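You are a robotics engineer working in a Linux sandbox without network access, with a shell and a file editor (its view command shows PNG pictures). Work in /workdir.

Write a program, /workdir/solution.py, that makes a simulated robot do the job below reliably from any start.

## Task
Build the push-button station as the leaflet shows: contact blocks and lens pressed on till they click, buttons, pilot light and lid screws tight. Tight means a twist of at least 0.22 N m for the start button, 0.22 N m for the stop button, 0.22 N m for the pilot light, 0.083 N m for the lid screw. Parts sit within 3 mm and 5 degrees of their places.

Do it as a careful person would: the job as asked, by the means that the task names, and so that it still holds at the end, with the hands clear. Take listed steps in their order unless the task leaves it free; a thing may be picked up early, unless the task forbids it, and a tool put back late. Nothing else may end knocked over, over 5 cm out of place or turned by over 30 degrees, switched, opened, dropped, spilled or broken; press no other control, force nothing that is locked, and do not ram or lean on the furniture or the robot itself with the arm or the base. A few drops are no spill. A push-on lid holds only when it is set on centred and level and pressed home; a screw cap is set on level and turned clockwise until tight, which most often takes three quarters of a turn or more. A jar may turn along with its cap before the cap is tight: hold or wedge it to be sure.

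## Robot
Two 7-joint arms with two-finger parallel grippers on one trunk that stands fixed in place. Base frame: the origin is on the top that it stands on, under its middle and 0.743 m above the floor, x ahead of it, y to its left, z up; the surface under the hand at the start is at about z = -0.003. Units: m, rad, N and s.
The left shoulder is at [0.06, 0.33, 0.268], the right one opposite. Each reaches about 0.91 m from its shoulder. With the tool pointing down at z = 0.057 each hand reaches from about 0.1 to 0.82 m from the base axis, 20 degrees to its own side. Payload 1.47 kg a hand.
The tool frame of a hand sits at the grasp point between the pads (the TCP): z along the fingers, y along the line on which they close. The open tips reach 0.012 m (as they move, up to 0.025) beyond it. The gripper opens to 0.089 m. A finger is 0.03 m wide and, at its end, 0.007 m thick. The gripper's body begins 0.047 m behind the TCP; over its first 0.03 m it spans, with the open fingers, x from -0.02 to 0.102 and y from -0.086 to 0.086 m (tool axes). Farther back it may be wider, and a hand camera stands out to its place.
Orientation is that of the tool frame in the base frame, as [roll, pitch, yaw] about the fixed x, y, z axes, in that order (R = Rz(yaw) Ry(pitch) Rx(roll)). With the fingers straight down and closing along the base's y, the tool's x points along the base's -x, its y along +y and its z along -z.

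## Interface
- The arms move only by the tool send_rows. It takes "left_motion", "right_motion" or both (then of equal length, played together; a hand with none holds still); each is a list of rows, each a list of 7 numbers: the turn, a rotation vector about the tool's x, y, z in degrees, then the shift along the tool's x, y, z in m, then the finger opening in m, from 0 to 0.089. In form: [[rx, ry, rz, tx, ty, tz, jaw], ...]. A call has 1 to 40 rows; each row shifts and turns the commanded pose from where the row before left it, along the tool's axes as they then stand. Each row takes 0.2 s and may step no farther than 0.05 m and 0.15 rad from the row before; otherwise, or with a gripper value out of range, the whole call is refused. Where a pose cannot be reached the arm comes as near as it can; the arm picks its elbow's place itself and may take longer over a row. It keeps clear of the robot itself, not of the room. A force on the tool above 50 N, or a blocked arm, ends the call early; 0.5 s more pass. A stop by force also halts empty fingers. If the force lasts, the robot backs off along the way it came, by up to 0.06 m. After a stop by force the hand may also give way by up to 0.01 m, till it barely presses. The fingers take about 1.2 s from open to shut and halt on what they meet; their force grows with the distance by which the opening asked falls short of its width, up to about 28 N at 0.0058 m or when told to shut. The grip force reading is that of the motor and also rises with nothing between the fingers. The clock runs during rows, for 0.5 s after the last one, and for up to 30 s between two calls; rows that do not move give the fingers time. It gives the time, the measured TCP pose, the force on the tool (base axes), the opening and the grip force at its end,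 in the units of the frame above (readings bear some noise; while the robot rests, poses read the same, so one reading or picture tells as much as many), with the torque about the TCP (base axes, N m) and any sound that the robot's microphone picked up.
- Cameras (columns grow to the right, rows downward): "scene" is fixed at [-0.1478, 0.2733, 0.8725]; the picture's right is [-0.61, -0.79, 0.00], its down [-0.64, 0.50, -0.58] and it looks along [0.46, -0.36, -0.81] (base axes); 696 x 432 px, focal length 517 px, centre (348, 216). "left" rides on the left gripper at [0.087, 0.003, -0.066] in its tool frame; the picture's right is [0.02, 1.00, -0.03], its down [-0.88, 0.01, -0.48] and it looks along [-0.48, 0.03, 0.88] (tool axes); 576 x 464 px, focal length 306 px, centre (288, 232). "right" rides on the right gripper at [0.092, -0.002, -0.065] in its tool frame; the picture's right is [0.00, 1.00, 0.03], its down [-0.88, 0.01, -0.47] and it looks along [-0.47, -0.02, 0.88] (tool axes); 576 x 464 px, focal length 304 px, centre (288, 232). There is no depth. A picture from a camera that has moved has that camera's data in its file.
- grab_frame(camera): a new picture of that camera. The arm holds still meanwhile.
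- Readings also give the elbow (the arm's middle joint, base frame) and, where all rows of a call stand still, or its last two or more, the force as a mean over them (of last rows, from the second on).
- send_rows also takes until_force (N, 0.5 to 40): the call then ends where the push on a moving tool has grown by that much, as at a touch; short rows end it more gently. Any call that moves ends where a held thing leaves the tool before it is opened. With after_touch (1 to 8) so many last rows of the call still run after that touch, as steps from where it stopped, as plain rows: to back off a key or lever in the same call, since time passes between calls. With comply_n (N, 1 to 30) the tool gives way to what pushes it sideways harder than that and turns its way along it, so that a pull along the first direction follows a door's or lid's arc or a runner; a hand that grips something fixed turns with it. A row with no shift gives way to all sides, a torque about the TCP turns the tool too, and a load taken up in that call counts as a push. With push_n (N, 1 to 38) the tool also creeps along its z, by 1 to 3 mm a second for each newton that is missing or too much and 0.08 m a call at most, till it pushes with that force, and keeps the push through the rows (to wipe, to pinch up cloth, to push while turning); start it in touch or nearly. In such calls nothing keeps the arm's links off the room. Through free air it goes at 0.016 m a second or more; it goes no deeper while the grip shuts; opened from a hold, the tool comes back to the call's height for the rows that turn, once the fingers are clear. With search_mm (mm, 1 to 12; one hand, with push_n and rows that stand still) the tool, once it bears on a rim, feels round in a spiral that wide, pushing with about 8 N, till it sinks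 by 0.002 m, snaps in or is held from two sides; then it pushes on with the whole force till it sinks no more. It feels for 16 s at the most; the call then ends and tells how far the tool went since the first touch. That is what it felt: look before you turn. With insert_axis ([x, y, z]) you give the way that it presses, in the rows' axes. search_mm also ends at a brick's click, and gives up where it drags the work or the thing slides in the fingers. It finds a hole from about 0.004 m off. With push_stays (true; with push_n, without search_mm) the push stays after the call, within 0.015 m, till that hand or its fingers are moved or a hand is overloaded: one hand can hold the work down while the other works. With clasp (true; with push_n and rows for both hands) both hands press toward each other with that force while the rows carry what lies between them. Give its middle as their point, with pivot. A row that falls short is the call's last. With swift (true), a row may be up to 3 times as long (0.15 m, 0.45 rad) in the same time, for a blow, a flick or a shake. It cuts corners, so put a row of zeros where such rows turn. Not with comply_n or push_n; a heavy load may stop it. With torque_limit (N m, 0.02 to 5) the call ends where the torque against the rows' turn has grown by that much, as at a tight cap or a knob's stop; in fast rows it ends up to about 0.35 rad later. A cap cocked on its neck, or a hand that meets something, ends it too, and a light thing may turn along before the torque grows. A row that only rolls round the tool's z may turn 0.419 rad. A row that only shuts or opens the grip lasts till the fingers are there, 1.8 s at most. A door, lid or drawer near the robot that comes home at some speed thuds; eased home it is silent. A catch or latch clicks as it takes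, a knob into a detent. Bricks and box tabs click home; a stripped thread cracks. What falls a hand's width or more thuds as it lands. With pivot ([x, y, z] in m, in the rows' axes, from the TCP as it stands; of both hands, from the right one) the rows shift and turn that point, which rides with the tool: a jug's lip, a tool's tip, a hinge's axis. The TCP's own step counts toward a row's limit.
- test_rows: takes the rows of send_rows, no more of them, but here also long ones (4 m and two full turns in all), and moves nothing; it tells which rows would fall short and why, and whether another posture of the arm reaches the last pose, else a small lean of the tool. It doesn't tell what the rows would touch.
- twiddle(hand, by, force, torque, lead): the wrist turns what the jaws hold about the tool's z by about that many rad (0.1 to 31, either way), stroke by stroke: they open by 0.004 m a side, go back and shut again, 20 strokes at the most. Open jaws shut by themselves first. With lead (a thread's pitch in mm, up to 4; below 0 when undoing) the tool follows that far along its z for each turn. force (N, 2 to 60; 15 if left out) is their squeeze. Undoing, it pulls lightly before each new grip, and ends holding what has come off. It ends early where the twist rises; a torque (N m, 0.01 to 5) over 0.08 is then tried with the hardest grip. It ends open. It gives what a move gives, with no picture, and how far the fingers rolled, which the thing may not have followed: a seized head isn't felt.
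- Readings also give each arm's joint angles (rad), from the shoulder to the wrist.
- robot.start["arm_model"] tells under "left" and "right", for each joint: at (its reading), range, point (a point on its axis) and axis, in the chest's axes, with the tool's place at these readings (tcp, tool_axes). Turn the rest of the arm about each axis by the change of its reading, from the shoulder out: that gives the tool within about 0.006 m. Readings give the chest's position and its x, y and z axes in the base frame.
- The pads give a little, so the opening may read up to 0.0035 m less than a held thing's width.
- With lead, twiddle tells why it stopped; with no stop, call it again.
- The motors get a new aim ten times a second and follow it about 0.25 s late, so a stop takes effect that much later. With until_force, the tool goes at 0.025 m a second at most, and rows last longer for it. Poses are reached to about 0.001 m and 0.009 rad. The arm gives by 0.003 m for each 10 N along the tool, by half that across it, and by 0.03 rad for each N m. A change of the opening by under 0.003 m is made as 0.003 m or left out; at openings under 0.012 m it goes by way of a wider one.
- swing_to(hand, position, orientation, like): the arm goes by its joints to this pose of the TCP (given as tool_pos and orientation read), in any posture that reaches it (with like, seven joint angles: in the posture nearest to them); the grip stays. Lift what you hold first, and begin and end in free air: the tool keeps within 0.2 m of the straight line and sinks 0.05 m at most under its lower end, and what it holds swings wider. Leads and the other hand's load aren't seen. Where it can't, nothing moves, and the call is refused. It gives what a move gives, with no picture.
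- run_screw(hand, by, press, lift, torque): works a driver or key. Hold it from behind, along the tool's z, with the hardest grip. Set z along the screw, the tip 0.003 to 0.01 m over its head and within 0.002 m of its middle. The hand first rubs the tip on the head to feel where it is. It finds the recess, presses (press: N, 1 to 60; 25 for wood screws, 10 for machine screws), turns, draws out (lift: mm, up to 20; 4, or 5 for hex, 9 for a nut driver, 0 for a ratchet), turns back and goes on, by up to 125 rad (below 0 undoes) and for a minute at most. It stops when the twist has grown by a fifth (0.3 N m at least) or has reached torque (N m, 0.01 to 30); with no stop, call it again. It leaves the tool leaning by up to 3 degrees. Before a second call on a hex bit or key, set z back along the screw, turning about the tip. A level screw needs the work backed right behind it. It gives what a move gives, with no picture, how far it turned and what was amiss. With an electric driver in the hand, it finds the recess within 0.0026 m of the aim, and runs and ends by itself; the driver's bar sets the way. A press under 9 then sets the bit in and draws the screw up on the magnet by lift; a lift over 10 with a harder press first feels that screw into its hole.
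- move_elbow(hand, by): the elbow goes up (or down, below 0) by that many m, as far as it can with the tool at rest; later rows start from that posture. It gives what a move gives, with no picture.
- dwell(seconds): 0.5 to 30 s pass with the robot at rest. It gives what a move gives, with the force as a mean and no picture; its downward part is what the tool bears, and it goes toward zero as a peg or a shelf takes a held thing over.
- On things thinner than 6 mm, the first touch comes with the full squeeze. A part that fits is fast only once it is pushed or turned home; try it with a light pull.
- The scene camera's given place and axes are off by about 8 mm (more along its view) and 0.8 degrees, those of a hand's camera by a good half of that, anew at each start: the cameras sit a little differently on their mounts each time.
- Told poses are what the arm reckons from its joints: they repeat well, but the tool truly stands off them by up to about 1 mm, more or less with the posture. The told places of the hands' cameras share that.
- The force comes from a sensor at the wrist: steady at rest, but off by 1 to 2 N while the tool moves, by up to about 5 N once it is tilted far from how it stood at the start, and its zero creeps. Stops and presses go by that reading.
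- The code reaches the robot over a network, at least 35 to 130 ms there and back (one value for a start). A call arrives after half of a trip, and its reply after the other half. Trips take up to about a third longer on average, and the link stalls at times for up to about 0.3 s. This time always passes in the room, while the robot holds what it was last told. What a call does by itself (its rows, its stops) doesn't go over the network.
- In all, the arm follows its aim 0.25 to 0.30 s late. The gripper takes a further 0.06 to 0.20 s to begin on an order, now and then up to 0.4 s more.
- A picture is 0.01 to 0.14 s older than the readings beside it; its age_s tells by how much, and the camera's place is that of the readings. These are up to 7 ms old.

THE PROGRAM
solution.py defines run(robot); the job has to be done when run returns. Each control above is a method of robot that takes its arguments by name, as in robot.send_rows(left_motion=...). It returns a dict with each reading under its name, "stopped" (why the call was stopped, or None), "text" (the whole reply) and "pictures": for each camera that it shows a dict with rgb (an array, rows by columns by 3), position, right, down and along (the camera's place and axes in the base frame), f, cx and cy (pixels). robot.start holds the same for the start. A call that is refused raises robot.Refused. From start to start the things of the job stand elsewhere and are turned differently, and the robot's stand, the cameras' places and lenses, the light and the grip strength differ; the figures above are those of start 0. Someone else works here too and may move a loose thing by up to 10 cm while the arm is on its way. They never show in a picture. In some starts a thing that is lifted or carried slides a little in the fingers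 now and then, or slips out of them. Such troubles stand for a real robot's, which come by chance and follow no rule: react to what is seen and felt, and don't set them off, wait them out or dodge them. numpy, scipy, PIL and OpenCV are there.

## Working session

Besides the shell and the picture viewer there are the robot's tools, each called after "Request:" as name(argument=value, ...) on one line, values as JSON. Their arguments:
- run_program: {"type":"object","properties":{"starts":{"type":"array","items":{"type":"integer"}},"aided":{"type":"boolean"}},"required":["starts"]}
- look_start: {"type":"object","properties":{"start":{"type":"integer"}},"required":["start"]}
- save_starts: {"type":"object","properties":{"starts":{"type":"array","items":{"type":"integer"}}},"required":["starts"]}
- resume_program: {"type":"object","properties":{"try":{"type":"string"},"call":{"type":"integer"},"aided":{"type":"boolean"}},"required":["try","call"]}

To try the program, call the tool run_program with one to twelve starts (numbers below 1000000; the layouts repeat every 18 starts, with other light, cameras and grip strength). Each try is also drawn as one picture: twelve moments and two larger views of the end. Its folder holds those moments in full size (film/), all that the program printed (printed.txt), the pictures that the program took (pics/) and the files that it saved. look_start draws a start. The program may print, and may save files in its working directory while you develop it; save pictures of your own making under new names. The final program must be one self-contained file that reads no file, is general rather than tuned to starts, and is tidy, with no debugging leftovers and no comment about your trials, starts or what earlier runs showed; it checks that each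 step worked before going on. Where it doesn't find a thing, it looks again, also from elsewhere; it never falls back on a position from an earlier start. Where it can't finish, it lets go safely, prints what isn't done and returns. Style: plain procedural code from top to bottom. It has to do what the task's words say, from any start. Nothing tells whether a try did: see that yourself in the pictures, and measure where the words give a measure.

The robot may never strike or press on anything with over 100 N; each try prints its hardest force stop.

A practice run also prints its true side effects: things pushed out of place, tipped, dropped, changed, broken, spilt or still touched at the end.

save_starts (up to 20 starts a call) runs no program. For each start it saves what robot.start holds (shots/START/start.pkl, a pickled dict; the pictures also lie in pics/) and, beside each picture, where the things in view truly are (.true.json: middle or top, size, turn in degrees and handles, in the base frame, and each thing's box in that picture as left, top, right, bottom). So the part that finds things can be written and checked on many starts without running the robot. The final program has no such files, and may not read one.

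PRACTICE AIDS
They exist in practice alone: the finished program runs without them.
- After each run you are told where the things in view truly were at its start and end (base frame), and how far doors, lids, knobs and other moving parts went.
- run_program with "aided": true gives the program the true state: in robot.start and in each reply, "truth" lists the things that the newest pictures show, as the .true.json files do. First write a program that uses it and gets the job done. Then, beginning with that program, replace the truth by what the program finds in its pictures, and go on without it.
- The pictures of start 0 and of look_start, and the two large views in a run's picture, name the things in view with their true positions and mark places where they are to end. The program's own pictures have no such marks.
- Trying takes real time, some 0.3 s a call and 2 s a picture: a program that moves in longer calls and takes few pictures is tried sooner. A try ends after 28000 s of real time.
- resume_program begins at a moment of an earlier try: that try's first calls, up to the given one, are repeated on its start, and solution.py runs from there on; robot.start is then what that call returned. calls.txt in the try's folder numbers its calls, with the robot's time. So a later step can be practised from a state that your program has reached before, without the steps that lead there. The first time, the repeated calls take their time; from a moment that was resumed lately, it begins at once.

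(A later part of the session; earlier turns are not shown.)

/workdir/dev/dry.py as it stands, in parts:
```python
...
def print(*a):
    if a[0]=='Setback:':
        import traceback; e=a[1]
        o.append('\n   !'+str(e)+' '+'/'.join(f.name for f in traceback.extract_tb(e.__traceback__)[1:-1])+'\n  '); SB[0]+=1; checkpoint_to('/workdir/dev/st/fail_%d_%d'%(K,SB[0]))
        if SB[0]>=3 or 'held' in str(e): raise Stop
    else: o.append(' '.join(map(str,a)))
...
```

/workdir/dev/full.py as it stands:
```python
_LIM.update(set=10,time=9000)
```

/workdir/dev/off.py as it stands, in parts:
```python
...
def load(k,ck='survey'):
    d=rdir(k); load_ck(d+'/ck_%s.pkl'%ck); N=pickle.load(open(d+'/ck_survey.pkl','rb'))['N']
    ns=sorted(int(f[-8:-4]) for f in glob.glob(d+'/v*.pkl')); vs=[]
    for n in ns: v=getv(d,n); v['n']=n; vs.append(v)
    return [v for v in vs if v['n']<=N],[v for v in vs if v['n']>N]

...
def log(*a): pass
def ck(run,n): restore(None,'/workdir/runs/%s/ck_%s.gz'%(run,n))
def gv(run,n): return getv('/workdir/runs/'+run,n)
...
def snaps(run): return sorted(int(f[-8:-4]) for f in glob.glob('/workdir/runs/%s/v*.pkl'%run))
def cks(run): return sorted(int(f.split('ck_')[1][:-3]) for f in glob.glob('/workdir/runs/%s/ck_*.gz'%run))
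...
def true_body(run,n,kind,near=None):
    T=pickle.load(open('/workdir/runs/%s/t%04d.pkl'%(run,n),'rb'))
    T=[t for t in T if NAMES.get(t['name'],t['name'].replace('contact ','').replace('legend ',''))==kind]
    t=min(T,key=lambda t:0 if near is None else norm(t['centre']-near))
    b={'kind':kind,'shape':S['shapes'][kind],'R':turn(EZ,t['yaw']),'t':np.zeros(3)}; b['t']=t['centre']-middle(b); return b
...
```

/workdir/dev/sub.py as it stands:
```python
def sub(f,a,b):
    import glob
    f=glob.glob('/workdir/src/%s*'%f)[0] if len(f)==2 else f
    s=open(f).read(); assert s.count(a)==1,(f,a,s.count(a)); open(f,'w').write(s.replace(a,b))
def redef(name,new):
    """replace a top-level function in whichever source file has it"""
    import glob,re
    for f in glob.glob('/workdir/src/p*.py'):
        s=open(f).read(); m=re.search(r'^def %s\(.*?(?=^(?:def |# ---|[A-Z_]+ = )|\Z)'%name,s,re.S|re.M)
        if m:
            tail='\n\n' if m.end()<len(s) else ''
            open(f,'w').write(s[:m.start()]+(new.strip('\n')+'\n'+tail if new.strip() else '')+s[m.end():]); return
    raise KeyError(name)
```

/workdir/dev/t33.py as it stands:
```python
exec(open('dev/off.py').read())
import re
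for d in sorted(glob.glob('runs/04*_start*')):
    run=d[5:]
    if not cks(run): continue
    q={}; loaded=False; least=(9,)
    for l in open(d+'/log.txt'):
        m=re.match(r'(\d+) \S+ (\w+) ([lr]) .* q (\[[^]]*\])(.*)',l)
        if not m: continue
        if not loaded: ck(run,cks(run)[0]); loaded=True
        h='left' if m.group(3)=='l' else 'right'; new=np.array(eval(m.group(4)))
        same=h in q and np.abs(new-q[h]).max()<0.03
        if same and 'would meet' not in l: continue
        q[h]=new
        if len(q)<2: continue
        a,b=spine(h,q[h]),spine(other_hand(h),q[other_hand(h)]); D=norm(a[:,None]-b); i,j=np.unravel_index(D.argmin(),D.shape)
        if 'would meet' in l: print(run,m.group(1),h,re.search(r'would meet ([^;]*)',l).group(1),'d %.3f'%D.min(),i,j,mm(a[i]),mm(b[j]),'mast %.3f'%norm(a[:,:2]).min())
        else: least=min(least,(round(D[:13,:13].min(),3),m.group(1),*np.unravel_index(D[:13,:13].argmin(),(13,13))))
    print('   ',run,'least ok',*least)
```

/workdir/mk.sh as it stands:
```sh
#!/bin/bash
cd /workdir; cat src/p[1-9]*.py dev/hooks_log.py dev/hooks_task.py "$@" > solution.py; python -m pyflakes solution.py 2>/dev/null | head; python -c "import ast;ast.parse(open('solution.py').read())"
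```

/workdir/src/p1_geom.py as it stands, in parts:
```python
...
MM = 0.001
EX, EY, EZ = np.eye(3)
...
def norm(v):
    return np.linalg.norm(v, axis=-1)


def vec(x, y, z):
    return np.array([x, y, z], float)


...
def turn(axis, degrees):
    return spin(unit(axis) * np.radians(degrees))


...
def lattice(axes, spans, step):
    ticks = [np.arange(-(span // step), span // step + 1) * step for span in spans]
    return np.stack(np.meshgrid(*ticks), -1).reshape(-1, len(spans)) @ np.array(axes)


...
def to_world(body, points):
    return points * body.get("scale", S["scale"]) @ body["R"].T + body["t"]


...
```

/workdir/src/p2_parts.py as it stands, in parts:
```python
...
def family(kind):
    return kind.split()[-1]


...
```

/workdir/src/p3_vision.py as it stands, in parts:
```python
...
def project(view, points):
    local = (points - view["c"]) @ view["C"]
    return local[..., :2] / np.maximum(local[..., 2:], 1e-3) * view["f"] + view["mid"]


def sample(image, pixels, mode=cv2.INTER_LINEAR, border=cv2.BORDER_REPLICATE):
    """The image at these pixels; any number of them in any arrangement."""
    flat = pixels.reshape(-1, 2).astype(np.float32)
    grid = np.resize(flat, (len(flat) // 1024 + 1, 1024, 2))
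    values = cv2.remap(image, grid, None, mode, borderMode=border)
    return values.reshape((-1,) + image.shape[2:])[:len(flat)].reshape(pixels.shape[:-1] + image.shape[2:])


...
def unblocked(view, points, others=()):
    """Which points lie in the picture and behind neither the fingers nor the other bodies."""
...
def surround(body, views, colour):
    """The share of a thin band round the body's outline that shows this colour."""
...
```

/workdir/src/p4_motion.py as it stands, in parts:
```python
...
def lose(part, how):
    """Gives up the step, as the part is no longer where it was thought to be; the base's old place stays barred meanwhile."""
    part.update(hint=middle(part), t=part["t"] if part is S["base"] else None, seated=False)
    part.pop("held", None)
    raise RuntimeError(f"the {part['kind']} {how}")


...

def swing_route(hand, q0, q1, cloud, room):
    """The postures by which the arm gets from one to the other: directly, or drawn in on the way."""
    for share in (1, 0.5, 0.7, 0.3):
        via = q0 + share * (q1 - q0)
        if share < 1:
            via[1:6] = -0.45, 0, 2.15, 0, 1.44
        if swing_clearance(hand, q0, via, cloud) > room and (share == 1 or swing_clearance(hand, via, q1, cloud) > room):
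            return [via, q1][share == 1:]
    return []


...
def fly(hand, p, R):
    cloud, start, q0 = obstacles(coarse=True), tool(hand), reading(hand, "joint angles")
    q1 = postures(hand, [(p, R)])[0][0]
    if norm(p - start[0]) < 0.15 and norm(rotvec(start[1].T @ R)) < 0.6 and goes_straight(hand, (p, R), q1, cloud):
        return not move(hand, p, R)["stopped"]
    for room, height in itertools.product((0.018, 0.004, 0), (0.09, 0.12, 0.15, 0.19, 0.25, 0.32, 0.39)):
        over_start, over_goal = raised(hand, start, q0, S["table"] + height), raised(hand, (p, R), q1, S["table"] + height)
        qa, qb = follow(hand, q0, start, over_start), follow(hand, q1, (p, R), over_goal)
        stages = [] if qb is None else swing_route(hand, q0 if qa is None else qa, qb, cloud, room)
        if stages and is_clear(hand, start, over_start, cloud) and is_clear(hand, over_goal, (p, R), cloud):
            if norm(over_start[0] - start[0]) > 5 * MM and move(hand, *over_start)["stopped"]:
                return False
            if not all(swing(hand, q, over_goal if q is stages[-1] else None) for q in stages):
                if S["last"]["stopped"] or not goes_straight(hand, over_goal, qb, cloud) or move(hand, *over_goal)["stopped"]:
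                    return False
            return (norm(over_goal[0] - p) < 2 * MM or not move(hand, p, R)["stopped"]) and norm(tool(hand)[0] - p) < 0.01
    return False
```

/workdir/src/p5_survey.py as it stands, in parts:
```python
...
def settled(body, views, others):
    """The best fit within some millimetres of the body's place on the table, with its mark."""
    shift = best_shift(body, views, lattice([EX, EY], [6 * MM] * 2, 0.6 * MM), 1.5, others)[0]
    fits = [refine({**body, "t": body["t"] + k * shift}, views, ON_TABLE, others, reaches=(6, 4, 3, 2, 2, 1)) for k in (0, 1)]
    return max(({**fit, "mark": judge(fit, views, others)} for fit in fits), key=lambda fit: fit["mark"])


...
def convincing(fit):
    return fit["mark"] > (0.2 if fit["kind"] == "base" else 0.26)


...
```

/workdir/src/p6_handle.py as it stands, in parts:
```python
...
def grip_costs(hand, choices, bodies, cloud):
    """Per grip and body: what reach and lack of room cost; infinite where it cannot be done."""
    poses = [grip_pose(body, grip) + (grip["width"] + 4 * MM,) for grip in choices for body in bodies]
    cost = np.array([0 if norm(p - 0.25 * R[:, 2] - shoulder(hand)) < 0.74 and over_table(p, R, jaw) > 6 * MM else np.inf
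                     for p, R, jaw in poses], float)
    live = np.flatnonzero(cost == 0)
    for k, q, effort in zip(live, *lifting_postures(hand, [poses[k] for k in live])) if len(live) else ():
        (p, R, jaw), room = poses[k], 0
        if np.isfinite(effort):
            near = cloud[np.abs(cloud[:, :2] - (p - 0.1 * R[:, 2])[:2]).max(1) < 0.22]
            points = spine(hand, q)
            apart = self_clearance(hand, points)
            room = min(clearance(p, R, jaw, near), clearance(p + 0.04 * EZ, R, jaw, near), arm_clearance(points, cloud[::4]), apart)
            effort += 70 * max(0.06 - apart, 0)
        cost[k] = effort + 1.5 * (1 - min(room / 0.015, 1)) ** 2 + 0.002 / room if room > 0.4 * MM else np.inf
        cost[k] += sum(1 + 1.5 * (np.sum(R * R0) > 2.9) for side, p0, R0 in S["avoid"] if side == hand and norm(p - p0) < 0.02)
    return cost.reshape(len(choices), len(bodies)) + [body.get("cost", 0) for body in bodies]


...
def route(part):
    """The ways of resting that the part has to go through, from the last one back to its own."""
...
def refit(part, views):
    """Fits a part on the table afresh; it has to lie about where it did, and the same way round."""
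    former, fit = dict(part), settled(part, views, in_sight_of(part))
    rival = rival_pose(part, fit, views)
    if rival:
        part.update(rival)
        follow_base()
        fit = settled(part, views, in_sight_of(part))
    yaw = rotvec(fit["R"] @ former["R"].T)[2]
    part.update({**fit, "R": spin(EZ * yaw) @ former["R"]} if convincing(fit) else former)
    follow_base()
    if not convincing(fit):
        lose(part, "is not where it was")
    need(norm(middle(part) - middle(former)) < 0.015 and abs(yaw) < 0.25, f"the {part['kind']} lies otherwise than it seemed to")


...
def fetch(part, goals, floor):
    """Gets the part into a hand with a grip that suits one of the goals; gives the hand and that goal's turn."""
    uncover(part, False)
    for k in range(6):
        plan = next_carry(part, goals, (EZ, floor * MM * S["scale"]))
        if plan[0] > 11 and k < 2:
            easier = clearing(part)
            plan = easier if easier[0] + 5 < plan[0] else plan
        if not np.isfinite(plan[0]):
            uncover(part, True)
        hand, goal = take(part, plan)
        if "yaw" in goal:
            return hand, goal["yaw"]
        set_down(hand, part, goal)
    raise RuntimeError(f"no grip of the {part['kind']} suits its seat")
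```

```bash
cd /workdir && export OMP_NUM_THREADS=1 OPENBLAS_NUM_THREADS=1 && python dev/t33.py 2>&1 | cut -c1-200
```

```text
    040_start0 least ok 0.212 244 11 9
    040_start1 least ok 0.173 111 12 9
    040_start13 least ok 0.205 264 11 6
040_start14 173 left the other arm d 0.164 12 6 [127.9, -155.4, 509.2] [53.0, -292.6, 558.6] mast 0.119
    040_start14 least ok 0.156 172 12 6
    040_start4 least ok 0.19 294 12 6
040_start8 262 left the other arm d 0.149 12 6 [188.2, -230.4, 547.5] [53.3, -292.5, 558.6] mast 0.134
040_start8 340 left the other arm d 0.153 12 6 [191.2, -227.9, 550.0] [53.3, -292.5, 558.6] mast 0.134
    040_start8 least ok 0.153 339 12 6
    041_start0 least ok 0.202 384 12 0
    041_start11 least ok 0.193 174 11 8
    041_start13 least ok 0.168 214 11 9
    041_start14 least ok 0.195 506 12 0
    041_start8 least ok 0.191 87 11 9
    043_start0 least ok 0.207 436 12 1
    043_start11 least ok 0.19 134 11 8
    043_start13 least ok 0.184 518 12 1
    043_start8 least ok 0.169 401 12 2
    044_start20 least ok 0.204 147 12 10
044_start22 13 right the robot's body d 0.480 13 13 [419.5, -341.9, 459.5] [363.9, 134.6, 459.7] mast 0.335
044_start22 15 right the robot's body d 0.480 13 13 [419.5, -341.9, 459.5] [363.9, 134.6, 459.7] mast 0.335
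    044_start22 least ok 0.25 184 0 10
044_start24 927 right the other arm d 0.190 13 3 [362.6, -17.8, 421.0] [201.9, -57.7, 327.4] mast 0.269
044_start24 928 right the other arm d 0.183 13 3 [357.4, -0.9, 406.6] [201.9, -57.7, 327.4] mast 0.262
044_start24 930 right the other arm d 0.183 13 3 [357.4, -0.9, 406.6] [201.9, -57.7, 327.4] mast 0.262
044_start24 1147 right the other arm d 0.196 13 3 [367.4, -26.3, 425.5] [201.7, -57.3, 326.1] mast 0.273
044_start24 1148 right the robot's body d 0.184 13 3 [358.8, -8.9, 409.7] [201.7, -57.3, 326.1] mast 0.281
    044_start24 least ok 0.163 713 11 10
044_start27 401 left the other arm d 0.196 11 9 [247.3, -276.9, 370.0] [58.5, -320.6, 340.6] mast 0.168
044_start27 402 left the other arm d 0.198 11 9 [249.2, -276.3, 370.4] [58.5, -320.6, 340.6] mast 0.169
044_start27 403 left the other arm d 0.191 12 9 [244.3, -276.4, 330.4] [58.5, -320.6, 340.6] mast 0.246
044_start27 407 left the other arm d 0.178 12 10 [231.4, -282.2, 261.2] [60.1, -330.0, 268.0] mast 0.153
    044_start27 least ok 0.175 127 11 9
    045_start18 least ok 0.215 451 11 9
045_start21 270 right the other arm d 0.178 11 9 [234.0, 316.8, 313.5] [58.0, 320.7, 340.7] mast 0.237
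045_start21 273 right the other arm d 0.178 11 9 [234.0, 316.8, 313.5] [58.0, 320.7, 340.7] mast 0.237
045_start21 274 right the other arm d 0.178 11 9 [234.0, 316.8, 313.5] [58.0, 320.7, 340.7] mast 0.237
045_start21 277 right the other arm d 0.177 11 9 [234.8, 318.9, 344.6] [58.0, 320.7, 340.7] mast 0.236
    045_start21 least ok 0.185 275 11 9
045_start23 413 left the other arm d 0.157 14 10 [203.6, -310.3, 207.6] [60.3, -330.1, 268.1] mast 0.165
045_start23 414 left the other arm d 0.145 14 10 [199.3, -310.9, 230.3] [60.3, -330.1, 268.1] mast 0.162
045_start23 415 left the other arm d 0.145 14 10 [199.3, -310.9, 230.3] [60.3, -330.1, 268.1] mast 0.162
045_start23 416 left the other arm d 0.145 14 10 [199.3, -310.9, 230.3] [60.3, -330.1, 268.1] mast 0.162
    045_start23 least ok 0.214 823 12 12
    045_start25 least ok 0.196 445 0 9
045_start26 534 left the other arm d 0.190 12 10 [248.1, -317.2, 294.4] [60.0, -330.0, 267.8] mast 0.162
045_start26 535 left the other arm d 0.190 12 10 [247.9, -316.5, 293.7] [60.0, -330.0, 267.8] mast 0.162
    045_start26 least ok 0.19 167 12 10
    045_start28 least ok 0.181 638 12 10
    045_start29 least ok 0.189 351 11 9
045_start30 632 left the other arm d 0.153 14 10 [191.3, -268.7, 219.3] [60.2, -330.0, 268.1] mast 0.143
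045_start30 633 left the other arm d 0.155 14 10 [191.1, -268.2, 213.2] [60.2, -330.0, 268.1] mast 0.143
045_start30 634 left the other arm d 0.144 14 10 [187.0, -270.5, 235.4] [60.2, -330.0, 268.1] mast 0.141
    045_start30 least ok 0.177 519 12 10
    045_start31 least ok 0.169 648 11 9
    045_start32 least ok 0.217 559 12 10
    045_start33 least ok 0.197 555 0 9
```

```bash
cd /workdir && cp -r src old/src_c12a && cat > /tmp/e.py <<'E'
exec(open('dev/sub.py').read())
redef('rated','''
def face_down(body, views):
    """Whether the body is a plate whose lettering ought to show and does not."""
    strip = to_world(body, (lattice([EX, EY], [11, 2.5], 0.7) + vec(0, -24, 4)) * MM)
    contrasts = [np.log(sample(view["soft"], project(view, strip)).mean(1) + 6).std() * norm(view["c"] - body["t"])
                 for view in views if unblocked(view, strip).all()]
    return family(body["kind"]) == "plate" and body["R"][2, 2] > 0.7 and np.median(contrasts or 1) < 0.018


def rated(fit, views):
    """The fit with its merit, which is its mark less what other things right beside it make doubtful."""
    if face_down(fit, views):
        fit = {**fit, "t": to_world(fit, 4 * MM * EZ), "R": fit["R"] @ turn(EY, 180)}
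    return {**fit, "merit": fit["mark"] * (0.2 + 0.8 * surround(fit, views, "table") ** 2)}
''')
sub('p6','''    if not convincing(fit):
        lose(part, "is not where it was")''','''    if not convincing(fit) or face_down(fit, views):
        lose(part, "is not as it was")''')
sub('p6','effort += 70 * max(0.06 - apart, 0)','effort += 180 * max(0.065 - apart, 0)')
sub('p6','if plan[0] > 11 and k < 2:','if plan[0] > (11 if len(route(part)) < 3 else 17) and k < 2:')
sub('p4','''def swing_route(hand, q0, q1, cloud, room):
    """The postures by which the arm gets from one to the other: directly, or drawn in on the way."""
    for share in (1, 0.5, 0.7, 0.3):''','''def swing_route(hand, q0, q1, cloud, room, direct):
    """The postures by which the arm gets from one to the other: directly, or drawn in on the way."""
    for share in (1,) if direct else (0.5, 0.7, 0.3):''')
sub('p4','for room, height in itertools.product((0.018, 0.004, 0), (0.09,','for room, direct, height in itertools.product((0.018, 0.004, 0), (True, False), (0.09,')
sub('p4','qb, cloud, room)','qb, cloud, room, direct)')
E
python /tmp/e.py; export OMP_NUM_THREADS=1 OPENBLAS_NUM_THREADS=1; cat > dev/u3.py <<'E'
exec(open('/workdir/dev/off.py').read())
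import re
def con(body,view):
    strip = to_world(body, (lattice([EX, EY], [11, 2.5], 0.7) + vec(0, -24, 4)) * MM)
    return round(float(np.log(sample(view["soft"], project(view, strip)).mean(1) + 6).std() * norm(view["c"] - body["t"])),3) if unblocked(view,strip).all() else None
for k in (18,21,23,25,26,28,29,30,31,32,33):
    run='045_start%d'%k; L=open('runs/%s/log.txt'%run).read().split('\n'); ck(run,cks(run)[0]); out=[]
    for i,l in enumerate(L):
        m=re.match(r'   # refit (\w+ plate)',l)
        if m and 'snap' in L[i-1]:
            n=int(L[i-1].split()[0]); v=gv(run,n)
            try: b=true_body(run,n,m.group(1))
            except Exception: continue
            b=settled(b,[v],[]); out.append((m.group(1)[0],con(b,v),round(float(b['mark']),2)))
    print(k,out)
E
python dev/u3.py
```

```text
18 [('g', 0.058, 0.82), ('r', 0.045, 0.8), ('w', 0.096, 0.81)]
21 [('g', 0.051, 0.62), ('r', 0.038, 0.66), ('w', 0.058, 0.63), ('w', 0.053, 0.67), ('w', 0.041, 0.72), ('w', 0.061, 0.36)]
23 [('g', 0.041, 0.75), ('g', 0.041, 0.77), ('g', 0.057, 0.72), ('r', 0.053, 0.66), ('r', 0.043, 0.7), ('r', 0.053, 0.7), ('r', 0.008, 0.34), ('w', 0.064, 0.74), ('w', 0.068, 0.73), ('w', 0.055, 0.75), ('r', 0.043, 0.75)]
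25 [('g', 0.035, 0.73), ('g', 0.033, 0.63), ('g', 0.038, 0.63), ('r', 0.038, 0.66), ('w', 0.041, 0.72)]
26 [('g', 0.046, 0.66), ('r', 0.044, 0.65), ('w', 0.046, 0.7)]
28 [('g', 0.066, 0.68), ('g', 0.039, 0.32), ('g', 0.073, 0.33), ('g', 0.084, 0.35), ('g', 0.043, 0.34), ('g', 0.041, 0.31), ('g', 0.029, 0.31), ('g', 0.016, 0.34), ('g', 0.018, 0.25), ('g', 0.021, 0.29), ('r', 0.057, 0.63), ('w', 0.061, 0.79), ('w', 0.066, 0.8), ('w', 0.074, 0.69), ('g', 0.056, 0.59), ('g', 0.065, 0.39), ('g', 0.066, 0.39), ('g', 0.058, 0.35)]
29 [('g', 0.053, 0.71), ('r', 0.051, 0.75), ('w', 0.083, 0.8), ('w', 0.079, 0.78), ('w', 0.073, 0.76)]
30 [('g', 0.065, 0.15), ('g', 0.065, 0.54), ('g', 0.052, 0.71), ('r', 0.056, 0.76), ('r', 0.051, 0.74), ('r', 0.047, 0.73), ('w', 0.055, 0.69)]
31 [('g', 0.056, 0.32), ('r', 0.056, 0.73), ('r', 0.046, 0.31), ('r', 0.014, 0.22), ('w', 0.079, 0.65), ('r', 0.018, 0.36), ('r', 0.009, 0.35), ('r', 0.011, 0.31), ('r', 0.011, 0.34), ('r', 0.047, 0.68)]
32 [('g', 0.049, 0.64), ('r', 0.045, 0.72), ('w', 0.081, 0.86), ('w', 0.085, 0.86), ('w', 0.058, 0.66)]
33 [('g', 0.035, 0.57), ('r', 0.044, 0.71), ('r', 0.056, 0.64), ('r', 0.062, 0.68), ('w', 0.113, 0.64), ('w', 0.102, 0.71), ('w', 0.089, 0.73)]
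```

```bash
cd /workdir && echo "_LIM.update(set=16,time=8000)" > dev/full.py && ./mk.sh dev/full.py
cat dry.sh; timeout 280 ./dry.sh "[6]" "[9]" | tail -12
```

```text
#!/bin/bash
cd /workdir; export OMP_NUM_THREADS=1 OPENBLAS_NUM_THREADS=1
python dev/dry.py "$1" $3 > dev/a.out 2>&1 & python dev/dry.py "$2" $3 > dev/b.out 2>&1; wait; cat dev/a.out dev/b.out | grep -v '^ *$'| uniq | sed -E 's/ (block|grommet|plate|button)/_\1/g; s/green_block/Gb/g; s/red_block/Rb/g; s/white_block/Wb/g; s/blue_block/Bb/g; s/\.0,/,/g;s/\.0\]/]/g'| cut -c1-520
6 92s takes 31 calls 655 high 5 (406,-63,141) base:0.6l ->(300,0,90) red_plate:9.1r white_plate:10.0r [clear stop_button 1.1 13s] Bl25 Br25 keep screw:6.1r screw:2.7r screw:6.2l Bl53 keep keep
9 90s takes 34 calls 705 high 2 (157,-123,-86) base:5.3r ->(240,-120,-90) Gb:10.0l base:1.1l ->(260,20,-100) Br25 Bl25 keep screw:4.7l screw:2.3l [clear screw 6.3 2s] screw:6.3r screw:4.6r screw:2.1r Bl53 keep keep
```

Request:
run_program(starts=[37,38,40,45,34,35,36,44,47,48], aided=true)

```text
start 37: the program ran to its end; ended at 2433 s after 1298 calls; force stops 0; side effects: none; picture: runs/046_start37/film.png
truly, at the start (base frame, m): button box base middle [0.315, 0.086, 0.025], turned -82.0 degrees; cable grommet middle [0.171, -0.004, 0.005], turned -8.0 degrees; blanking grommet middle [0.109, 0.25, 0.005], turned 166.0 degrees; button box lid middle [0.165, 0.499, 0.015], turned 175.0 degrees; green legend plate middle [0.115, 0.042, -0.002], turned 178.0 degrees; red legend plate middle [0.199, 0.2, -0.002], turned -40.0 degrees; white legend plate middle [0.126, -0.091, -0.002], turned -2.0 degrees; green contact block middle [0.106, 0.173, 0.002], turned 90.0 degrees; green contact block middle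 [0.479, 0.354, 0.002], turned -168.0 degrees; red contact block middle [0.274, 0.344, 0.002], turned 141.0 degrees; red contact block middle [0.449, 0.128, 0.002], turned 69.0 degrees; white contact block middle [0.226, 0.398, 0.002], turned -26.0 degrees; blue contact block middle [0.39, 0.352, 0.002], turned 162.0 degrees; start button middle [0.204, 0.115, 0.012], turned -74.0 degrees; stop button middle [0.42, -0.005, 0.014], turned 174.0 degrees; pilot light middle [0.36, 0.274, 0.013], turned -61.0 degrees
truly, at the end (base frame, m): button box base middle [0.321, 0.048, 0.025], turned -92.0 degrees; cable grommet middle [0.314, 0.153, 0.011], turned 88.0 degrees; blanking grommet middle [0.308, -0.057, 0.011], turned -92.0 degrees; button box lid middle [0.321, 0.047, 0.041], turned -91.0 degrees; green legend plate middle [0.319, 0.102, 0.06], turned -90.0 degrees; red legend plate middle [0.318, 0.047, 0.059], turned -91.0 degrees; white legend plate middle [0.317, -0.008, 0.06], turned -91.0 degrees; start button middle [0.326, 0.103, 0.064], turned -19.0 degrees; stop button middle [0.325, 0.047, 0.072], turned 154.0 degrees; pilot light middle [0.324, -0.008, 0.064], turned -7.0 degrees; amber lens middle [0.324, -0.008, 0.083], turned -100.0 degrees; lid screw middle [0.344, 0.143, 0.052], turned 63.0 degrees
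[429] Setback: the fingers did not get to the white grommet
[435] Setback: the right arm did not get through
[457] Setback: the white grommet lies otherwise than it seemed to
[544] Setback: the right arm did not get through
[1295] The station is built.

start 38: the program ran to its end; ended at 2334 s after 1340 calls; force stops 0; side effects: none; picture: runs/046_start38/film.png
truly, at the start (base frame, m): button box base middle [0.238, -0.035, 0.028], turned 175.0 degrees; cable grommet middle [0.308, 0.045, 0.008], turned 85.0 degrees; button box lid middle [0.408, 0.105, 0.018], turned -103.0 degrees; green legend plate middle [0.366, -0.303, 0.001], turned -12.0 degrees; red legend plate middle [0.101, -0.448, 0.001], turned -153.0 degrees; white legend plate middle [0.296, -0.389, 0.001], turned 177.0 degrees; green contact block middle [0.26, -0.28, 0.005], turned -167.0 degrees; green contact block middle [0.39, -0.171, 0.005], turned 56.0 degrees; red contact block middle [0.335, -0.212, 0.005], turned -59.0 degrees; white contact block middle [0.205, 0.185, 0.005], turned -147.0 degrees; blue contact block middle [0.109, -0.131, 0.005], turned -87.0 degrees; start button middle [0.432, -0.293, 0.016], turned 97.0 degrees; stop button middle [0.215, -0.208, 0.017], turned 170.0 degrees; pilot light middle [0.288, -0.145, 0.016], turned 87.0 degrees; amber lens middle [0.319, 0.274, 0.007], turned 72.0 degrees; lid screw middle [0.379, -0.454, 0.003], turned -20.0 degrees
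truly, at the end (base frame, m): button box base middle [0.231, -0.027, 0.028], turned -102.0 degrees; cable grommet middle [0.244, 0.074, 0.015], turned 78.0 degrees; blanking grommet middle [0.201, -0.125, 0.015], turned -102.0 degrees; button box lid middle [0.232, -0.027, 0.043], turned -102.0 degrees; green legend plate middle [0.24, 0.026, 0.061], turned -102.0 degrees; red legend plate middle [0.228, -0.027, 0.062], turned -92.0 degrees; white legend plate middle [0.218, -0.079, 0.061], turned -102.0 degrees; start button middle [0.247, 0.025, 0.065], turned -120.0 degrees; stop button middle [0.236, -0.028, 0.075], turned 84.0 degrees; pilot light middle [0.225, -0.081, 0.066], turned 140.0 degrees; amber lens middle [0.225, -0.081, 0.084], turned 58.0 degrees; lid screw middle [0.27, 0.06, 0.054], turned 158.0 degrees; red screwdriver middle [0.38, -0.538, 0.112], turned -111.0 degrees
[820] Setback: the stop button is not as it was
[970] Setback: the screw lies otherwise than it seemed to
[1338] The station is built.

start 40: the program ran to its end; ended at 1717 s after 997 calls; force stops 0; side effects: none; picture: runs/046_start40/film.png
truly, at the start (base frame, m): button box base middle [0.285, -0.188, 0.018], turned 9.0 degrees; cable grommet middle [0.33, -0.039, 0.001], turned -135.0 degrees; blanking grommet middle [0.249, 0.02, 0.001], turned 161.0 degrees; button box lid middle [0.403, 0.132, 0.01], turned -105.0 degrees; green legend plate middle [0.478, -0.28, -0.005], turned 94.0 degrees; red legend plate middle [0.198, -0.296, -0.005], turned 9.0 degrees; white legend plate middle [0.259, -0.443, -0.005], turned 163.0 degrees; green contact block middle [0.433, -0.194, -0.002], turned 121.0 degrees; green contact block middle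 [0.167, 0.034, -0.002], turned 119.0 degrees; red contact block middle [0.086, 0.073, -0.002], turned -59.0 degrees; red contact block middle [0.451, -0.042, -0.002], turned 115.0 degrees; white contact block middle [0.348, 0.26, -0.002], turned -42.0 degrees; blue contact block middle [0.131, 0.199, -0.002], turned 54.0 degrees; start button middle [0.601, -0.391, 0.007], turned 74.0 degrees; stop button middle [0.378, -0.502, 0.009], turned -59.0 degrees; pilot light middle [0.293, -0.084, 0.008], turned -72.0 degrees
truly, at the end (base frame, m): button box base middle [0.22, -0.094, 0.018], turned -101.0 degrees; cable grommet middle [0.229, -0.002, 0.007], turned -101.0 degrees; button box lid middle [0.22, -0.093, 0.032], turned -101.0 degrees; green legend plate middle [0.227, -0.045, 0.049], turned -101.0 degrees; red legend plate middle [0.217, -0.093, 0.049], turned -100.0 degrees; white legend plate middle [0.208, -0.141, 0.049], turned -102.0 degrees; red contact block middle [0.221, -0.107, 0.014], turned -100.0 degrees; white contact block middle [0.216, -0.131, 0.015], turned -101.0 degrees; start button middle [0.233, -0.046, 0.055], turned -96.0 degrees; stop button middle [0.378, -0.502, 0.009], turned -59.0 degrees; pilot light middle [0.214, -0.142, 0.053], turned 51.0 degrees; amber lens middle [0.248, 0.118, 0.0], turned 86.0 degrees; lid screw middle [0.272, -0.254, -0.004], turned 60.0 degrees; lid screw middle [0.528, -0.251, -0.004], turned -80.0 degrees
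[567] Setback: the white grommet did not go in
[635] Setback: the lid slipped out of the fingers
[701] Setback: the left arm did not get through
[702] Setback: the left arm did not get through
[843] Setback: the holding hand met something
[850] Setback: the holding hand met something
[937] Setback: the holding hand met something
[944] Setback: the holding hand met something
[951] Setback: the holding hand met something
[958] Setback: the holding hand met something
[965] Setback: the holding hand met something
[972] Setback: the holding hand met something
[979] Setback: the holding hand met something
[986] Setback: the holding hand met something
[986] Stopped: a step failed again and again
[993] Not done: start button, stop button, screw, screw, lens

start 45: the program ran to its end; ended at 1699 s after 931 calls; force stops 0; side effects: none; picture: runs/046_start45/film.png
truly, at the start (base frame, m): button box base middle [0.157, -0.123, 0.023], turned -86.0 degrees; cable grommet middle [0.303, -0.077, 0.004], turned -21.0 degrees; blanking grommet middle [0.2, -0.295, 0.004], turned -155.0 degrees; button box lid middle [0.404, 0.086, 0.014], turned 99.0 degrees; green legend plate middle [0.484, -0.414, -0.003], turned 38.0 degrees; red legend plate middle [0.438, -0.237, -0.003], turned 50.0 degrees; white legend plate middle [0.195, -0.378, -0.003], turned 180.0 degrees; green contact block middle [0.389, 0.288, 0.001], turned -135.0 degrees; green contact block middle [0.178, 0.087, 0.001], turned 87.0 degrees; red contact block middle [0.476, -0.098, 0.001], turned -94.0 degrees; red contact block middle [0.066, 0.156, 0.001], turned -51.0 degrees; white contact block middle [0.486, 0.043, 0.001], turned -128.0 degrees; blue contact block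 middle [0.275, 0.021, 0.001], turned 71.0 degrees; start button middle [0.352, -0.451, 0.011], turned 150.0 degrees; stop button middle [0.386, -0.125, 0.013], turned 138.0 degrees; pilot light middle [0.45, -0.147, 0.012], turned 44.0 degrees
truly, at the end (base frame, m): button box base middle [0.26, 0.011, 0.023], turned -102.0 degrees; cable grommet middle [0.271, 0.111, 0.01], turned 78.0 degrees; button box lid middle [0.26, 0.011, 0.038], turned -102.0 degrees; green legend plate middle [0.268, 0.063, 0.056], turned -101.0 degrees; red legend plate middle [0.257, 0.011, 0.056], turned -101.0 degrees; white legend plate middle [0.246, -0.041, 0.056], turned -101.0 degrees; start button middle [0.275, 0.062, 0.06], turned -124.0 degrees; stop button middle [0.264, 0.01, 0.069], turned 35.0 degrees; pilot light middle [0.254, -0.042, 0.061], turned 65.0 degrees; amber lens middle [0.335, -0.278, 0.003], turned 120.0 degrees; lid screw middle [0.298, 0.097, 0.053], turned 15.0 degrees; lid screw middle [0.129, -0.402, -0.001], turned -143.0 degrees; red screwdriver middle [0.372, -0.57, 0.106], turned -112.0 degrees
[470] Setback: the white grommet lies otherwise than it seemed to
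[917] Setback: there is no grip for the screw
[918] Setback: there is no grip for the screw
[919] Setback: there is no grip for the screw
[920] Setback: there is no grip for the screw
[921] Setback: there is no grip for the screw
[922] Setback: there is no grip for the screw
[923] Setback: there is no grip for the screw
[924] Setback: there is no grip for the screw
[925] Setback: there is no grip for the screw
[926] Setback: there is no grip for the screw
[926] Stopped: a step failed again and again
[929] Not done: screw, screw, lens

start 34: the program ran to its end; ended at 2530 s after 1388 calls; force stops 0; side effects: none; picture: runs/046_start34/film.png
truly, at the start (base frame, m): button box base middle [0.335, 0.038, 0.024], turned -85.0 degrees; cable grommet middle [0.159, 0.083, 0.005], turned 144.0 degrees; blanking grommet middle [0.184, -0.078, 0.005], turned -46.0 degrees; button box lid middle [0.378, 0.316, 0.015], turned -84.0 degrees; green legend plate middle [0.296, -0.349, -0.002], turned 165.0 degrees; red legend plate middle [0.422, -0.144, -0.002], turned 8.0 degrees; green contact block middle [0.258, 0.216, 0.002], turned 125.0 degrees; green contact block middle [0.324, 0.194, 0.002], turned 146.0 degrees; red contact block middle [0.252, 0.29, 0.002], turned -44.0 degrees; red contact block middle [0.393, 0.157, 0.002], turned -68.0 degrees; white contact block middle [0.455, 0.147, 0.002], turned 35.0 degrees; blue contact block middle [0.278, 0.366, 0.002], turned -156.0 degrees; start button middle [0.419, 0.024, 0.012], turned -10.0 degrees; stop button middle [0.426, -0.294, 0.014], turned -42.0 degrees; pilot light middle [0.553, -0.264, 0.013], turned 81.0 degrees; amber lens middle [0.263, 0.01, 0.004], turned 130.0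 degrees
truly, at the end (base frame, m): button box base middle [0.341, 0.04, 0.024], turned -85.0 degrees; blanking grommet middle [0.34, -0.06, 0.011], turned -85.0 degrees; button box lid middle [0.341, 0.04, 0.039], turned -85.0 degrees; green legend plate middle [0.334, 0.092, 0.057], turned -85.0 degrees; red legend plate middle [0.338, 0.039, 0.057], turned -85.0 degrees; white legend plate middle [0.342, -0.013, 0.057], turned -85.0 degrees; start button middle [0.34, 0.093, 0.061], turned 20.0 degrees; stop button middle [0.345, 0.04, 0.069], turned 0.0 degrees; pilot light middle [0.35, -0.012, 0.062], turned 111.0 degrees; amber lens middle [0.35, -0.012, 0.079], turned -107.0 degrees; lid screw middle [0.352, 0.133, 0.05], turned -171.0 degrees; lid screw middle [0.368, -0.049, 0.05], turned 104.0 degrees
[124] Setback: the green block lies otherwise than it seemed to
[556] Setback: the white plate slipped out of the fingers
[847] Setback: the fingers did not get to the stop button
[1385] The station is built.

start 35: the program ran to its end; ended at 2510 s after 1373 calls; force stops 0; side effects: none; picture: runs/046_start35/film.png
truly, at the start (base frame, m): button box base middle [0.409, 0.094, 0.025], turned -23.0 degrees; cable grommet middle [0.243, -0.337, 0.006], turned -131.0 degrees; blanking grommet middle [0.148, 0.289, 0.006], turned 123.0 degrees; button box lid middle [0.248, 0.502, 0.016], turned -152.0 degrees; green legend plate middle [0.244, -0.054, 0.001], turned 7.0 degrees; red legend plate middle [0.206, -0.024, -0.001], turned 157.0 degrees; white legend plate middle [0.255, 0.173, -0.001], turned 101.0 degrees; green contact block middle [0.449, -0.031, 0.002], turned -112.0 degrees; green contact block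 middle [0.2, 0.253, 0.002], turned 172.0 degrees; red contact block middle [0.346, 0.241, 0.002], turned -150.0 degrees; red contact block middle [0.418, 0.198, 0.002], turned 116.0 degrees; white contact block middle [0.41, 0.392, 0.002], turned -64.0 degrees; blue contact block middle [0.266, 0.299, 0.002], turned -90.0 degrees; start button middle [0.363, -0.055, 0.013], turned 87.0 degrees; stop button middle [0.421, -0.177, 0.014], turned -77.0 degrees; pilot light middle [0.44, -0.098, 0.014], turned -38.0 degrees
truly, at the end (base frame, m): button box base middle [0.337, 0.092, 0.025], turned 90.0 degrees; cable grommet middle [0.346, -0.011, 0.012], turned -90.0 degrees; button box lid middle [0.338, 0.091, 0.041], turned 90.0 degrees; green legend plate middle [0.341, 0.036, 0.059], turned 87.0 degrees; red legend plate middle [0.341, 0.092, 0.059], turned 90.0 degrees; white legend plate middle [0.341, 0.145, 0.059], turned 93.0 degrees; start button middle [0.333, 0.037, 0.063], turned 178.0 degrees; stop button middle [0.333, 0.091, 0.072], turned 30.0 degrees; pilot light middle [0.333, 0.145, 0.065], turned -43.0 degrees; amber lens middle [0.333, 0.145, 0.083], turned 135.0 degrees; lid screw middle [0.317, 0.186, 0.052], turned 130.0 degrees
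[132] Setback: the green block is not between the fingers
[302] Setback: the red block lies otherwise than it seemed to
[459] Setback: the right arm did not get through
[469] Setback: the fingers did not get to the white grommet
[476] Setback: the left arm did not get through
[494] Setback: the white grommet is not as it was
[1369] The station is built.

start 36: the program ran to its end; ended at 2223 s after 1284 calls; force stops 0; side effects: none; picture: runs/046_start36/film.png
truly, at the start (base frame, m): button box base middle [0.339, -0.104, 0.024], turned -98.0 degrees; cable grommet middle [0.334, 0.081, 0.006], turned -97.0 degrees; blanking grommet middle [0.457, -0.252, 0.006], turned -76.0 degrees; button box lid middle [0.373, 0.236, 0.015], turned -158.0 degrees; green legend plate middle [0.515, -0.371, -0.001], turned 177.0 degrees; red legend plate middle [0.384, -0.471, -0.001], turned -113.0 degrees; white legend plate middle [0.262, -0.249, -0.001], turned -119.0 degrees; green contact block middle [0.375, -0.3, 0.003], turned 163.0 degrees; green contact block middle [0.223, 0.121, 0.003], turned 79.0 degrees; red contact block middle [0.477, 0.1, 0.003], turned 89.0 degrees; red contact block middle [0.445, -0.141, 0.003], turned 160.0 degrees; white contact block middle [0.186, 0.012, 0.003], turned 127.0 degrees; blue contact block middle [0.429, -0.046, 0.003], turned -178.0 degrees; start button middle [0.209, -0.556, 0.013], turned -30.0 degrees; stop button middle [0.431, -0.365, 0.014], turned -80.0 degrees; pilot light middle [0.159, -0.406, 0.013], turned 155.0 degrees
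truly, at the end (base frame, m): button box base middle [0.299, -0.036, 0.024], turned -91.0 degrees; blanking grommet middle [0.288, -0.132, 0.012], turned 89.0 degrees; button box lid middle [0.299, -0.037, 0.039], turned -91.0 degrees; green legend plate middle [0.297, 0.014, 0.056], turned -91.0 degrees; red legend plate middle [0.297, -0.037, 0.056], turned -91.0 degrees; white legend plate middle [0.296, -0.088, 0.056], turned -91.0 degrees; start button middle [0.304, 0.014, 0.06], turned 77.0 degrees; stop button middle [0.303, -0.037, 0.068], turned 36.0 degrees; pilot light middle [0.302, -0.088, 0.06], turned -142.0 degrees; amber lens middle [0.302, -0.088, 0.077], turned 52.0 degrees; lid screw middle [0.316, -0.125, 0.049], turned 116.0 degrees; lid screw middle [0.32, 0.051, 0.049], turned -169.0 degrees; red screwdriver middle [0.409, -0.564, 0.103], turned -150.0 degrees
[834] Setback: the screw is not between the fingers
[881] Setback: the fingers did not get to the screw
[1283] The station is built.

start 44: the program ran to its end; ended at 2406 s after 1377 calls; force stops 6, the hardest at 57 N; side effects: none; picture: runs/046_start44/film.png
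truly, at the start (base frame, m): button box base middle [0.314, -0.189, 0.026], turned -76.0 degrees; cable grommet middle [0.402, 0.221, 0.006], turned 126.0 degrees; blanking grommet middle [0.47, -0.052, 0.006], turned 109.0 degrees; button box lid middle [0.41, 0.079, 0.016], turned -84.0 degrees; green legend plate middle [0.477, -0.295, -0.001], turned 107.0 degrees; red legend plate middle [0.407, -0.244, -0.001], turned -69.0 degrees; white legend plate middle [0.373, -0.409, -0.001], turned 128.0 degrees; green contact block middle [0.296, -0.004, 0.003], turned -142.0 degrees; green contact block middle [0.24, -0.027, 0.003], turned -66.0 degrees; red contact block middle [0.469, -0.131, 0.003], turned 23.0 degrees; blue contact block middle [0.396, -0.182, 0.003], turned -103.0 degrees; start button middle [0.366, -0.485, 0.014], turned 20.0 degrees; stop button middle [0.539, -0.455, 0.015], turned -44.0 degrees; pilot light middle [0.217, -0.341, 0.014], turned 176.0 degrees; amber lens middle [0.167, -0.247, 0.004], turned 51.0 degrees; lid screw middle [0.143, -0.577, 0.0], turned -82.0 degrees
truly, at the end (base frame, m): button box base middle [0.278, -0.001, 0.026], turned -95.0 degrees; blanking grommet middle [0.259, -0.106, 0.013], turned -95.0 degrees; button box lid middle [0.278, -0.001, 0.042], turned -95.0 degrees; green legend plate middle [0.28, 0.056, 0.061], turned -96.0 degrees; red legend plate middle [0.275, -0.001, 0.061], turned -95.0 degrees; white legend plate middle [0.271, -0.057, 0.061], turned -95.0 degrees; start button middle [0.288, 0.055, 0.066], turned 15.0 degrees; stop button middle [0.283, -0.002, 0.074], turned 65.0 degrees; pilot light middle [0.278, -0.058, 0.066], turned 49.0 degrees; amber lens middle [0.278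, -0.058, 0.085], turned -50.0 degrees; lid screw middle [0.307, 0.095, 0.054], turned -40.0 degrees; lid screw middle [0.29, -0.099, 0.054], turned -119.0 degrees; red screwdriver middle [0.416, -0.59, 0.113], turned -165.0 degrees
[370] Setback: the white block did not click
[381] Setback: the white block did not click
[392] Setback: the white block did not click
[403] Setback: the white block did not click
[414] Setback: the white block did not click
[503] Setback: the base lies otherwise than it seemed to
[1376] The station is built.

start 47: the program ran to its end; ended at 2197 s after 1277 calls; force stops 0; side effects: none; picture: runs/046_start47/film.png
truly, at the start (base frame, m): button box base middle [0.442, -0.396, 0.025], turned 122.0 degrees; cable grommet middle [0.446, -0.112, 0.005], turned -33.0 degrees; blanking grommet middle [0.347, 0.1, 0.005], turned -32.0 degrees; button box lid middle [0.292, 0.066, 0.015], turned -38.0 degrees; green legend plate middle [0.594, -0.194, -0.002], turned -67.0 degrees; red legend plate middle [0.351, -0.234, -0.002], turned -105.0 degrees; white legend plate middle [0.854, -0.192, -0.002], turned -147.0 degrees; green contact block middle [0.403, -0.18, 0.002], turned -154.0 degrees; green contact block middle [0.283, -0.007, 0.002], turned 42.0 degrees; red contact block middle [0.355, -0.111, 0.002], turned -30.0 degrees; red contact block middle [0.188, 0.05, 0.002], turned 69.0 degrees; white contact block middle [0.251, -0.161, 0.002], turned 41.0 degrees; blue contact block middle [0.298, -0.349, 0.002], turned 50.0 degrees; start button middle [0.545, -0.54, 0.013], turned -132.0 degrees; stop button middle [0.484, -0.235, 0.014], turned -41.0 degrees; pilot light middle [0.521, -0.092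, 0.013], turned 120.0 degrees
truly, at the end (base frame, m): button box base middle [0.22, -0.077, 0.025], turned -103.0 degrees; blanking grommet middle [0.188, -0.176, 0.012], turned -103.0 degrees; button box lid middle [0.221, -0.078, 0.041], turned -103.0 degrees; green legend plate middle [0.229, -0.023, 0.059], turned -104.0 degrees; red legend plate middle [0.218, -0.077, 0.059], turned -103.0 degrees; white legend plate middle [0.206, -0.13, 0.059], turned -103.0 degrees; start button middle [0.237, -0.025, 0.063], turned -103.0 degrees; stop button middle [0.225, -0.079, 0.072], turned -22.0 degrees; pilot light middle [0.212, -0.132, 0.064], turned 22.0 degrees; amber lens middle [0.212, -0.132, 0.082], turned 87.0 degrees; lid screw middle [0.218, -0.174, 0.052], turned 98.0 degrees; lid screw middle [0.261, 0.011, 0.052], turned 59.0 degrees
[513] Setback: the green plate is not between the fingers
[1273] The station is built.

start 48: the program ran to its end; ended at 1930 s after 1100 calls; force stops 0; side effects: none; picture: runs/046_start48/film.png
truly, at the start (base frame, m): button box base middle [0.375, -0.304, 0.021], turned 150.0 degrees; cable grommet middle [0.193, 0.104, 0.003], turned -73.0 degrees; blanking grommet middle [0.292, -0.09, 0.003], turned 93.0 degrees; button box lid middle [0.46, 0.026, 0.012], turned -72.0 degrees; green legend plate middle [0.219, -0.392, 0.005], turned 100.0 degrees; red legend plate middle [0.17, -0.29, -0.003], turned 66.0 degrees; white legend plate middle [0.335, -0.445, -0.003], turned 138.0 degrees; green contact block middle [0.489, -0.122, 0.0], turned -136.0 degrees; green contact block middle [0.105, 0.12, 0.0], turned 40.0 degrees; red contact block middle [0.191, -0.146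, 0.0], turned 44.0 degrees; red contact block middle [0.348, -0.051, 0.0], turned 24.0 degrees; white contact block middle [0.43, -0.197, 0.0], turned 88.0 degrees; blue contact block middle [0.286, -0.152, 0.0], turned -135.0 degrees; stop button middle [0.23, -0.216, 0.011], turned 149.0 degrees; pilot light middle [0.158, -0.222, 0.011], turned 85.0 degrees; amber lens middle [0.364, -0.126, 0.002], turned -155.0 degrees
truly, at the end (base frame, m): button box base middle [0.289, 0.04, 0.021], turned -103.0 degrees; cable grommet middle [0.301, 0.133, 0.009], turned -102.0 degrees; button box lid middle [0.289, 0.039, 0.035], turned -102.0 degrees; green legend plate middle [0.297, 0.089, 0.052], turned -102.0 degrees; red legend plate middle [0.286, 0.04, 0.052], turned -103.0 degrees; white legend plate middle [0.275, -0.009, 0.052], turned -103.0 degrees; start button middle [0.303, 0.087, 0.056], turned -174.0 degrees; stop button middle [0.293, 0.039, 0.064], turned 48.0 degrees; pilot light middle [0.282, -0.01, 0.057], turned 101.0 degrees; amber lens middle [0.364, -0.126, 0.002], turned -155.0 degrees; lid screw middle [0.288, -0.048, 0.049], turned 6.0 degrees; red screwdriver middle [0.356, -0.554, 0.099], turned -114.0 degrees
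[509] Setback: the green plate may have tipped as it was set down
[548] Setback: the left arm did not get through
[969] Setback: the screw slipped out of the fingers
[1040] Setback: there is no grip for the screw
[1087] Setback: there is no grip for the screw
[1088] Setback: there is no grip for the screw
[1089] Setback: there is no grip for the screw
[1090] Setback: there is no grip for the screw
[1091] Setback: there is no grip for the screw
[1092] Setback: there is no grip for the screw
[1093] Setback: there is no grip for the screw
[1094] Setback: there is no grip for the screw
[1094] Stopped: a step failed again and again
[1097] Not done: screw, screw, lens
```

```bash
cd /workdir
grep -n "^==\|^!!" runs/046_start38/log.txt | sed -n '14,60p' | tr '\n' ';'; for r in 34 35 36 37 38 40 44 45 47 48; do tail -3 runs/046_start$r/log.txt | head -1 | cut -c1-30; done
```

```text
766:== install green plate cpu 186;796:== install red plate cpu 187;856:== install white plate cpu 190;888:== install start button cpu 192;927:== install pilot button cpu 194;970:== tighten_button start button cpu 198;1026:== tighten_button pilot button cpu 199;1079:== install stop button cpu 200;1104:!! Setback: the stop button is not as it was;1106:== install stop button cpu 207;1185:== tighten_button stop button cpu 221;1229:== install screw cpu 222;1293:== install screw cpu 228;1301:!! Setback: the screw lies otherwise than it seemed to;1303:== install screw cpu 230;1362:== tighten_screws  cpu 239;1773:== install lens cpu 246;1807:== park  cpu 251;1810:!! The station is built.;1384 2526.9/4828 swing_to l 0 
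1368 2507.0/5027 swing_to l 0 
1282 2219.5/4828 swing_to l 0 
1294 2429.9/4670 swing_to r 0 
1337 2332.0/4901 swing_to r 0 
992 1715.5/2301 swing_to l 0 {
1375 2402.3/4900 swing_to l 0 
928 1696.4/2692 swing_to l 0 {
== park  cpu 207
1096 1927.5/2815 swing_to l 0 
```

```bash
cd /workdir && export OMP_NUM_THREADS=1 OPENBLAS_NUM_THREADS=1 && cat > dev/u4.py <<'E'
exec(open('/workdir/dev/off.py').read())
import sys
# plate yaw/height relative to lid over time
for k in sys.argv[1:]:
    run=k; last={}; out={}
    for n in snaps(run):
        f='/workdir/runs/%s/t%04d.pkl'%(run,n)
        if not os.path.exists(f): continue
        T=pickle.load(open(f,'rb')); lid=[t for t in T if 'box lid' in t['name']]
        if not lid: continue
        lid=lid[0]
        for t in T:
            if 'plate' in t['name'] and norm((np.array(t['centre'])-lid['centre'])[:2])<0.07 and 0.01<t['centre'][2]-lid['centre'][2]<0.03:
                d=(np.array(t['centre'])-lid['centre'])@turn(EZ,lid['yaw'])*1000
                c=(int((t['yaw']-lid['yaw']+180)%360-180),t['tilt'],int(round(d[2])))
                nm=t['name'][0]
                if nm not in last or abs(c[0]-last[nm][0])>1 or abs(c[1]-last[nm][1])>1: out.setdefault(nm,[]).append((n,*c)); last[nm]=c
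    print(run,out)
E
python dev/u4.py 046_start{34,35,36,37,38,40,44,45,47,48} 044_start24
```

```text
046_start34 {'g': [(496, 0, 0, 18)], 'r': [(514, -1, 0, 18)], 'w': [(564, 1, 5, 20), (642, 0, 0, 18)]}
046_start35 {'g': [(577, 1, 0, 18), (769, -3, 0, 18)], 'r': [(596, 0, 0, 18), (769, -2, 0, 18), (775, 0, 0, 18)], 'w': [(639, 0, 0, 18), (669, 5, 2, 19), (820, 3, 0, 18)]}
046_start36 {'g': [(450, 0, 0, 17)], 'r': [(471, 0, 0, 17)], 'w': [(496, 1, 0, 17)]}
046_start37 {'g': [(539, 0, 0, 19)], 'r': [(588, 0, 0, 19)], 'w': [(611, 0, 0, 19)]}
046_start38 {'g': [(579, 0, 0, 19)], 'r': [(623, 0, 0, 19), (672, 11, 3, 19)], 'w': [(644, 0, 0, 19)]}
046_start40 {'g': [(694, 0, 0, 17)], 'w': [(725, 0, 0, 17)], 'r': [(767, 1, 0, 17)]}
046_start44 {'g': [(556, 0, 0, 20), (675, -3, 0, 20), (758, -1, 0, 19)], 'r': [(574, 0, 0, 20)], 'w': [(593, 0, 0, 20)]}
046_start45 {'g': [(533, 0, 0, 18)], 'r': [(551, 0, 0, 18)], 'w': [(588, 0, 0, 18)]}
046_start47 {'g': [(551, -1, 0, 18)], 'r': [(571, 0, 0, 18)], 'w': [(612, 0, 0, 18)]}
046_start48 {'g': [(546, 0, 0, 17)], 'r': [(602, 0, 0, 17)], 'w': [(623, 0, 0, 17)]}
044_start24 {'g': [(415, 0, 0, 17), (560, 2, 0, 17), (632, 0, 0, 17)], 'r': [(453, 0, 0, 17)], 'w': [(490, 0, 0, 17)]}
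```

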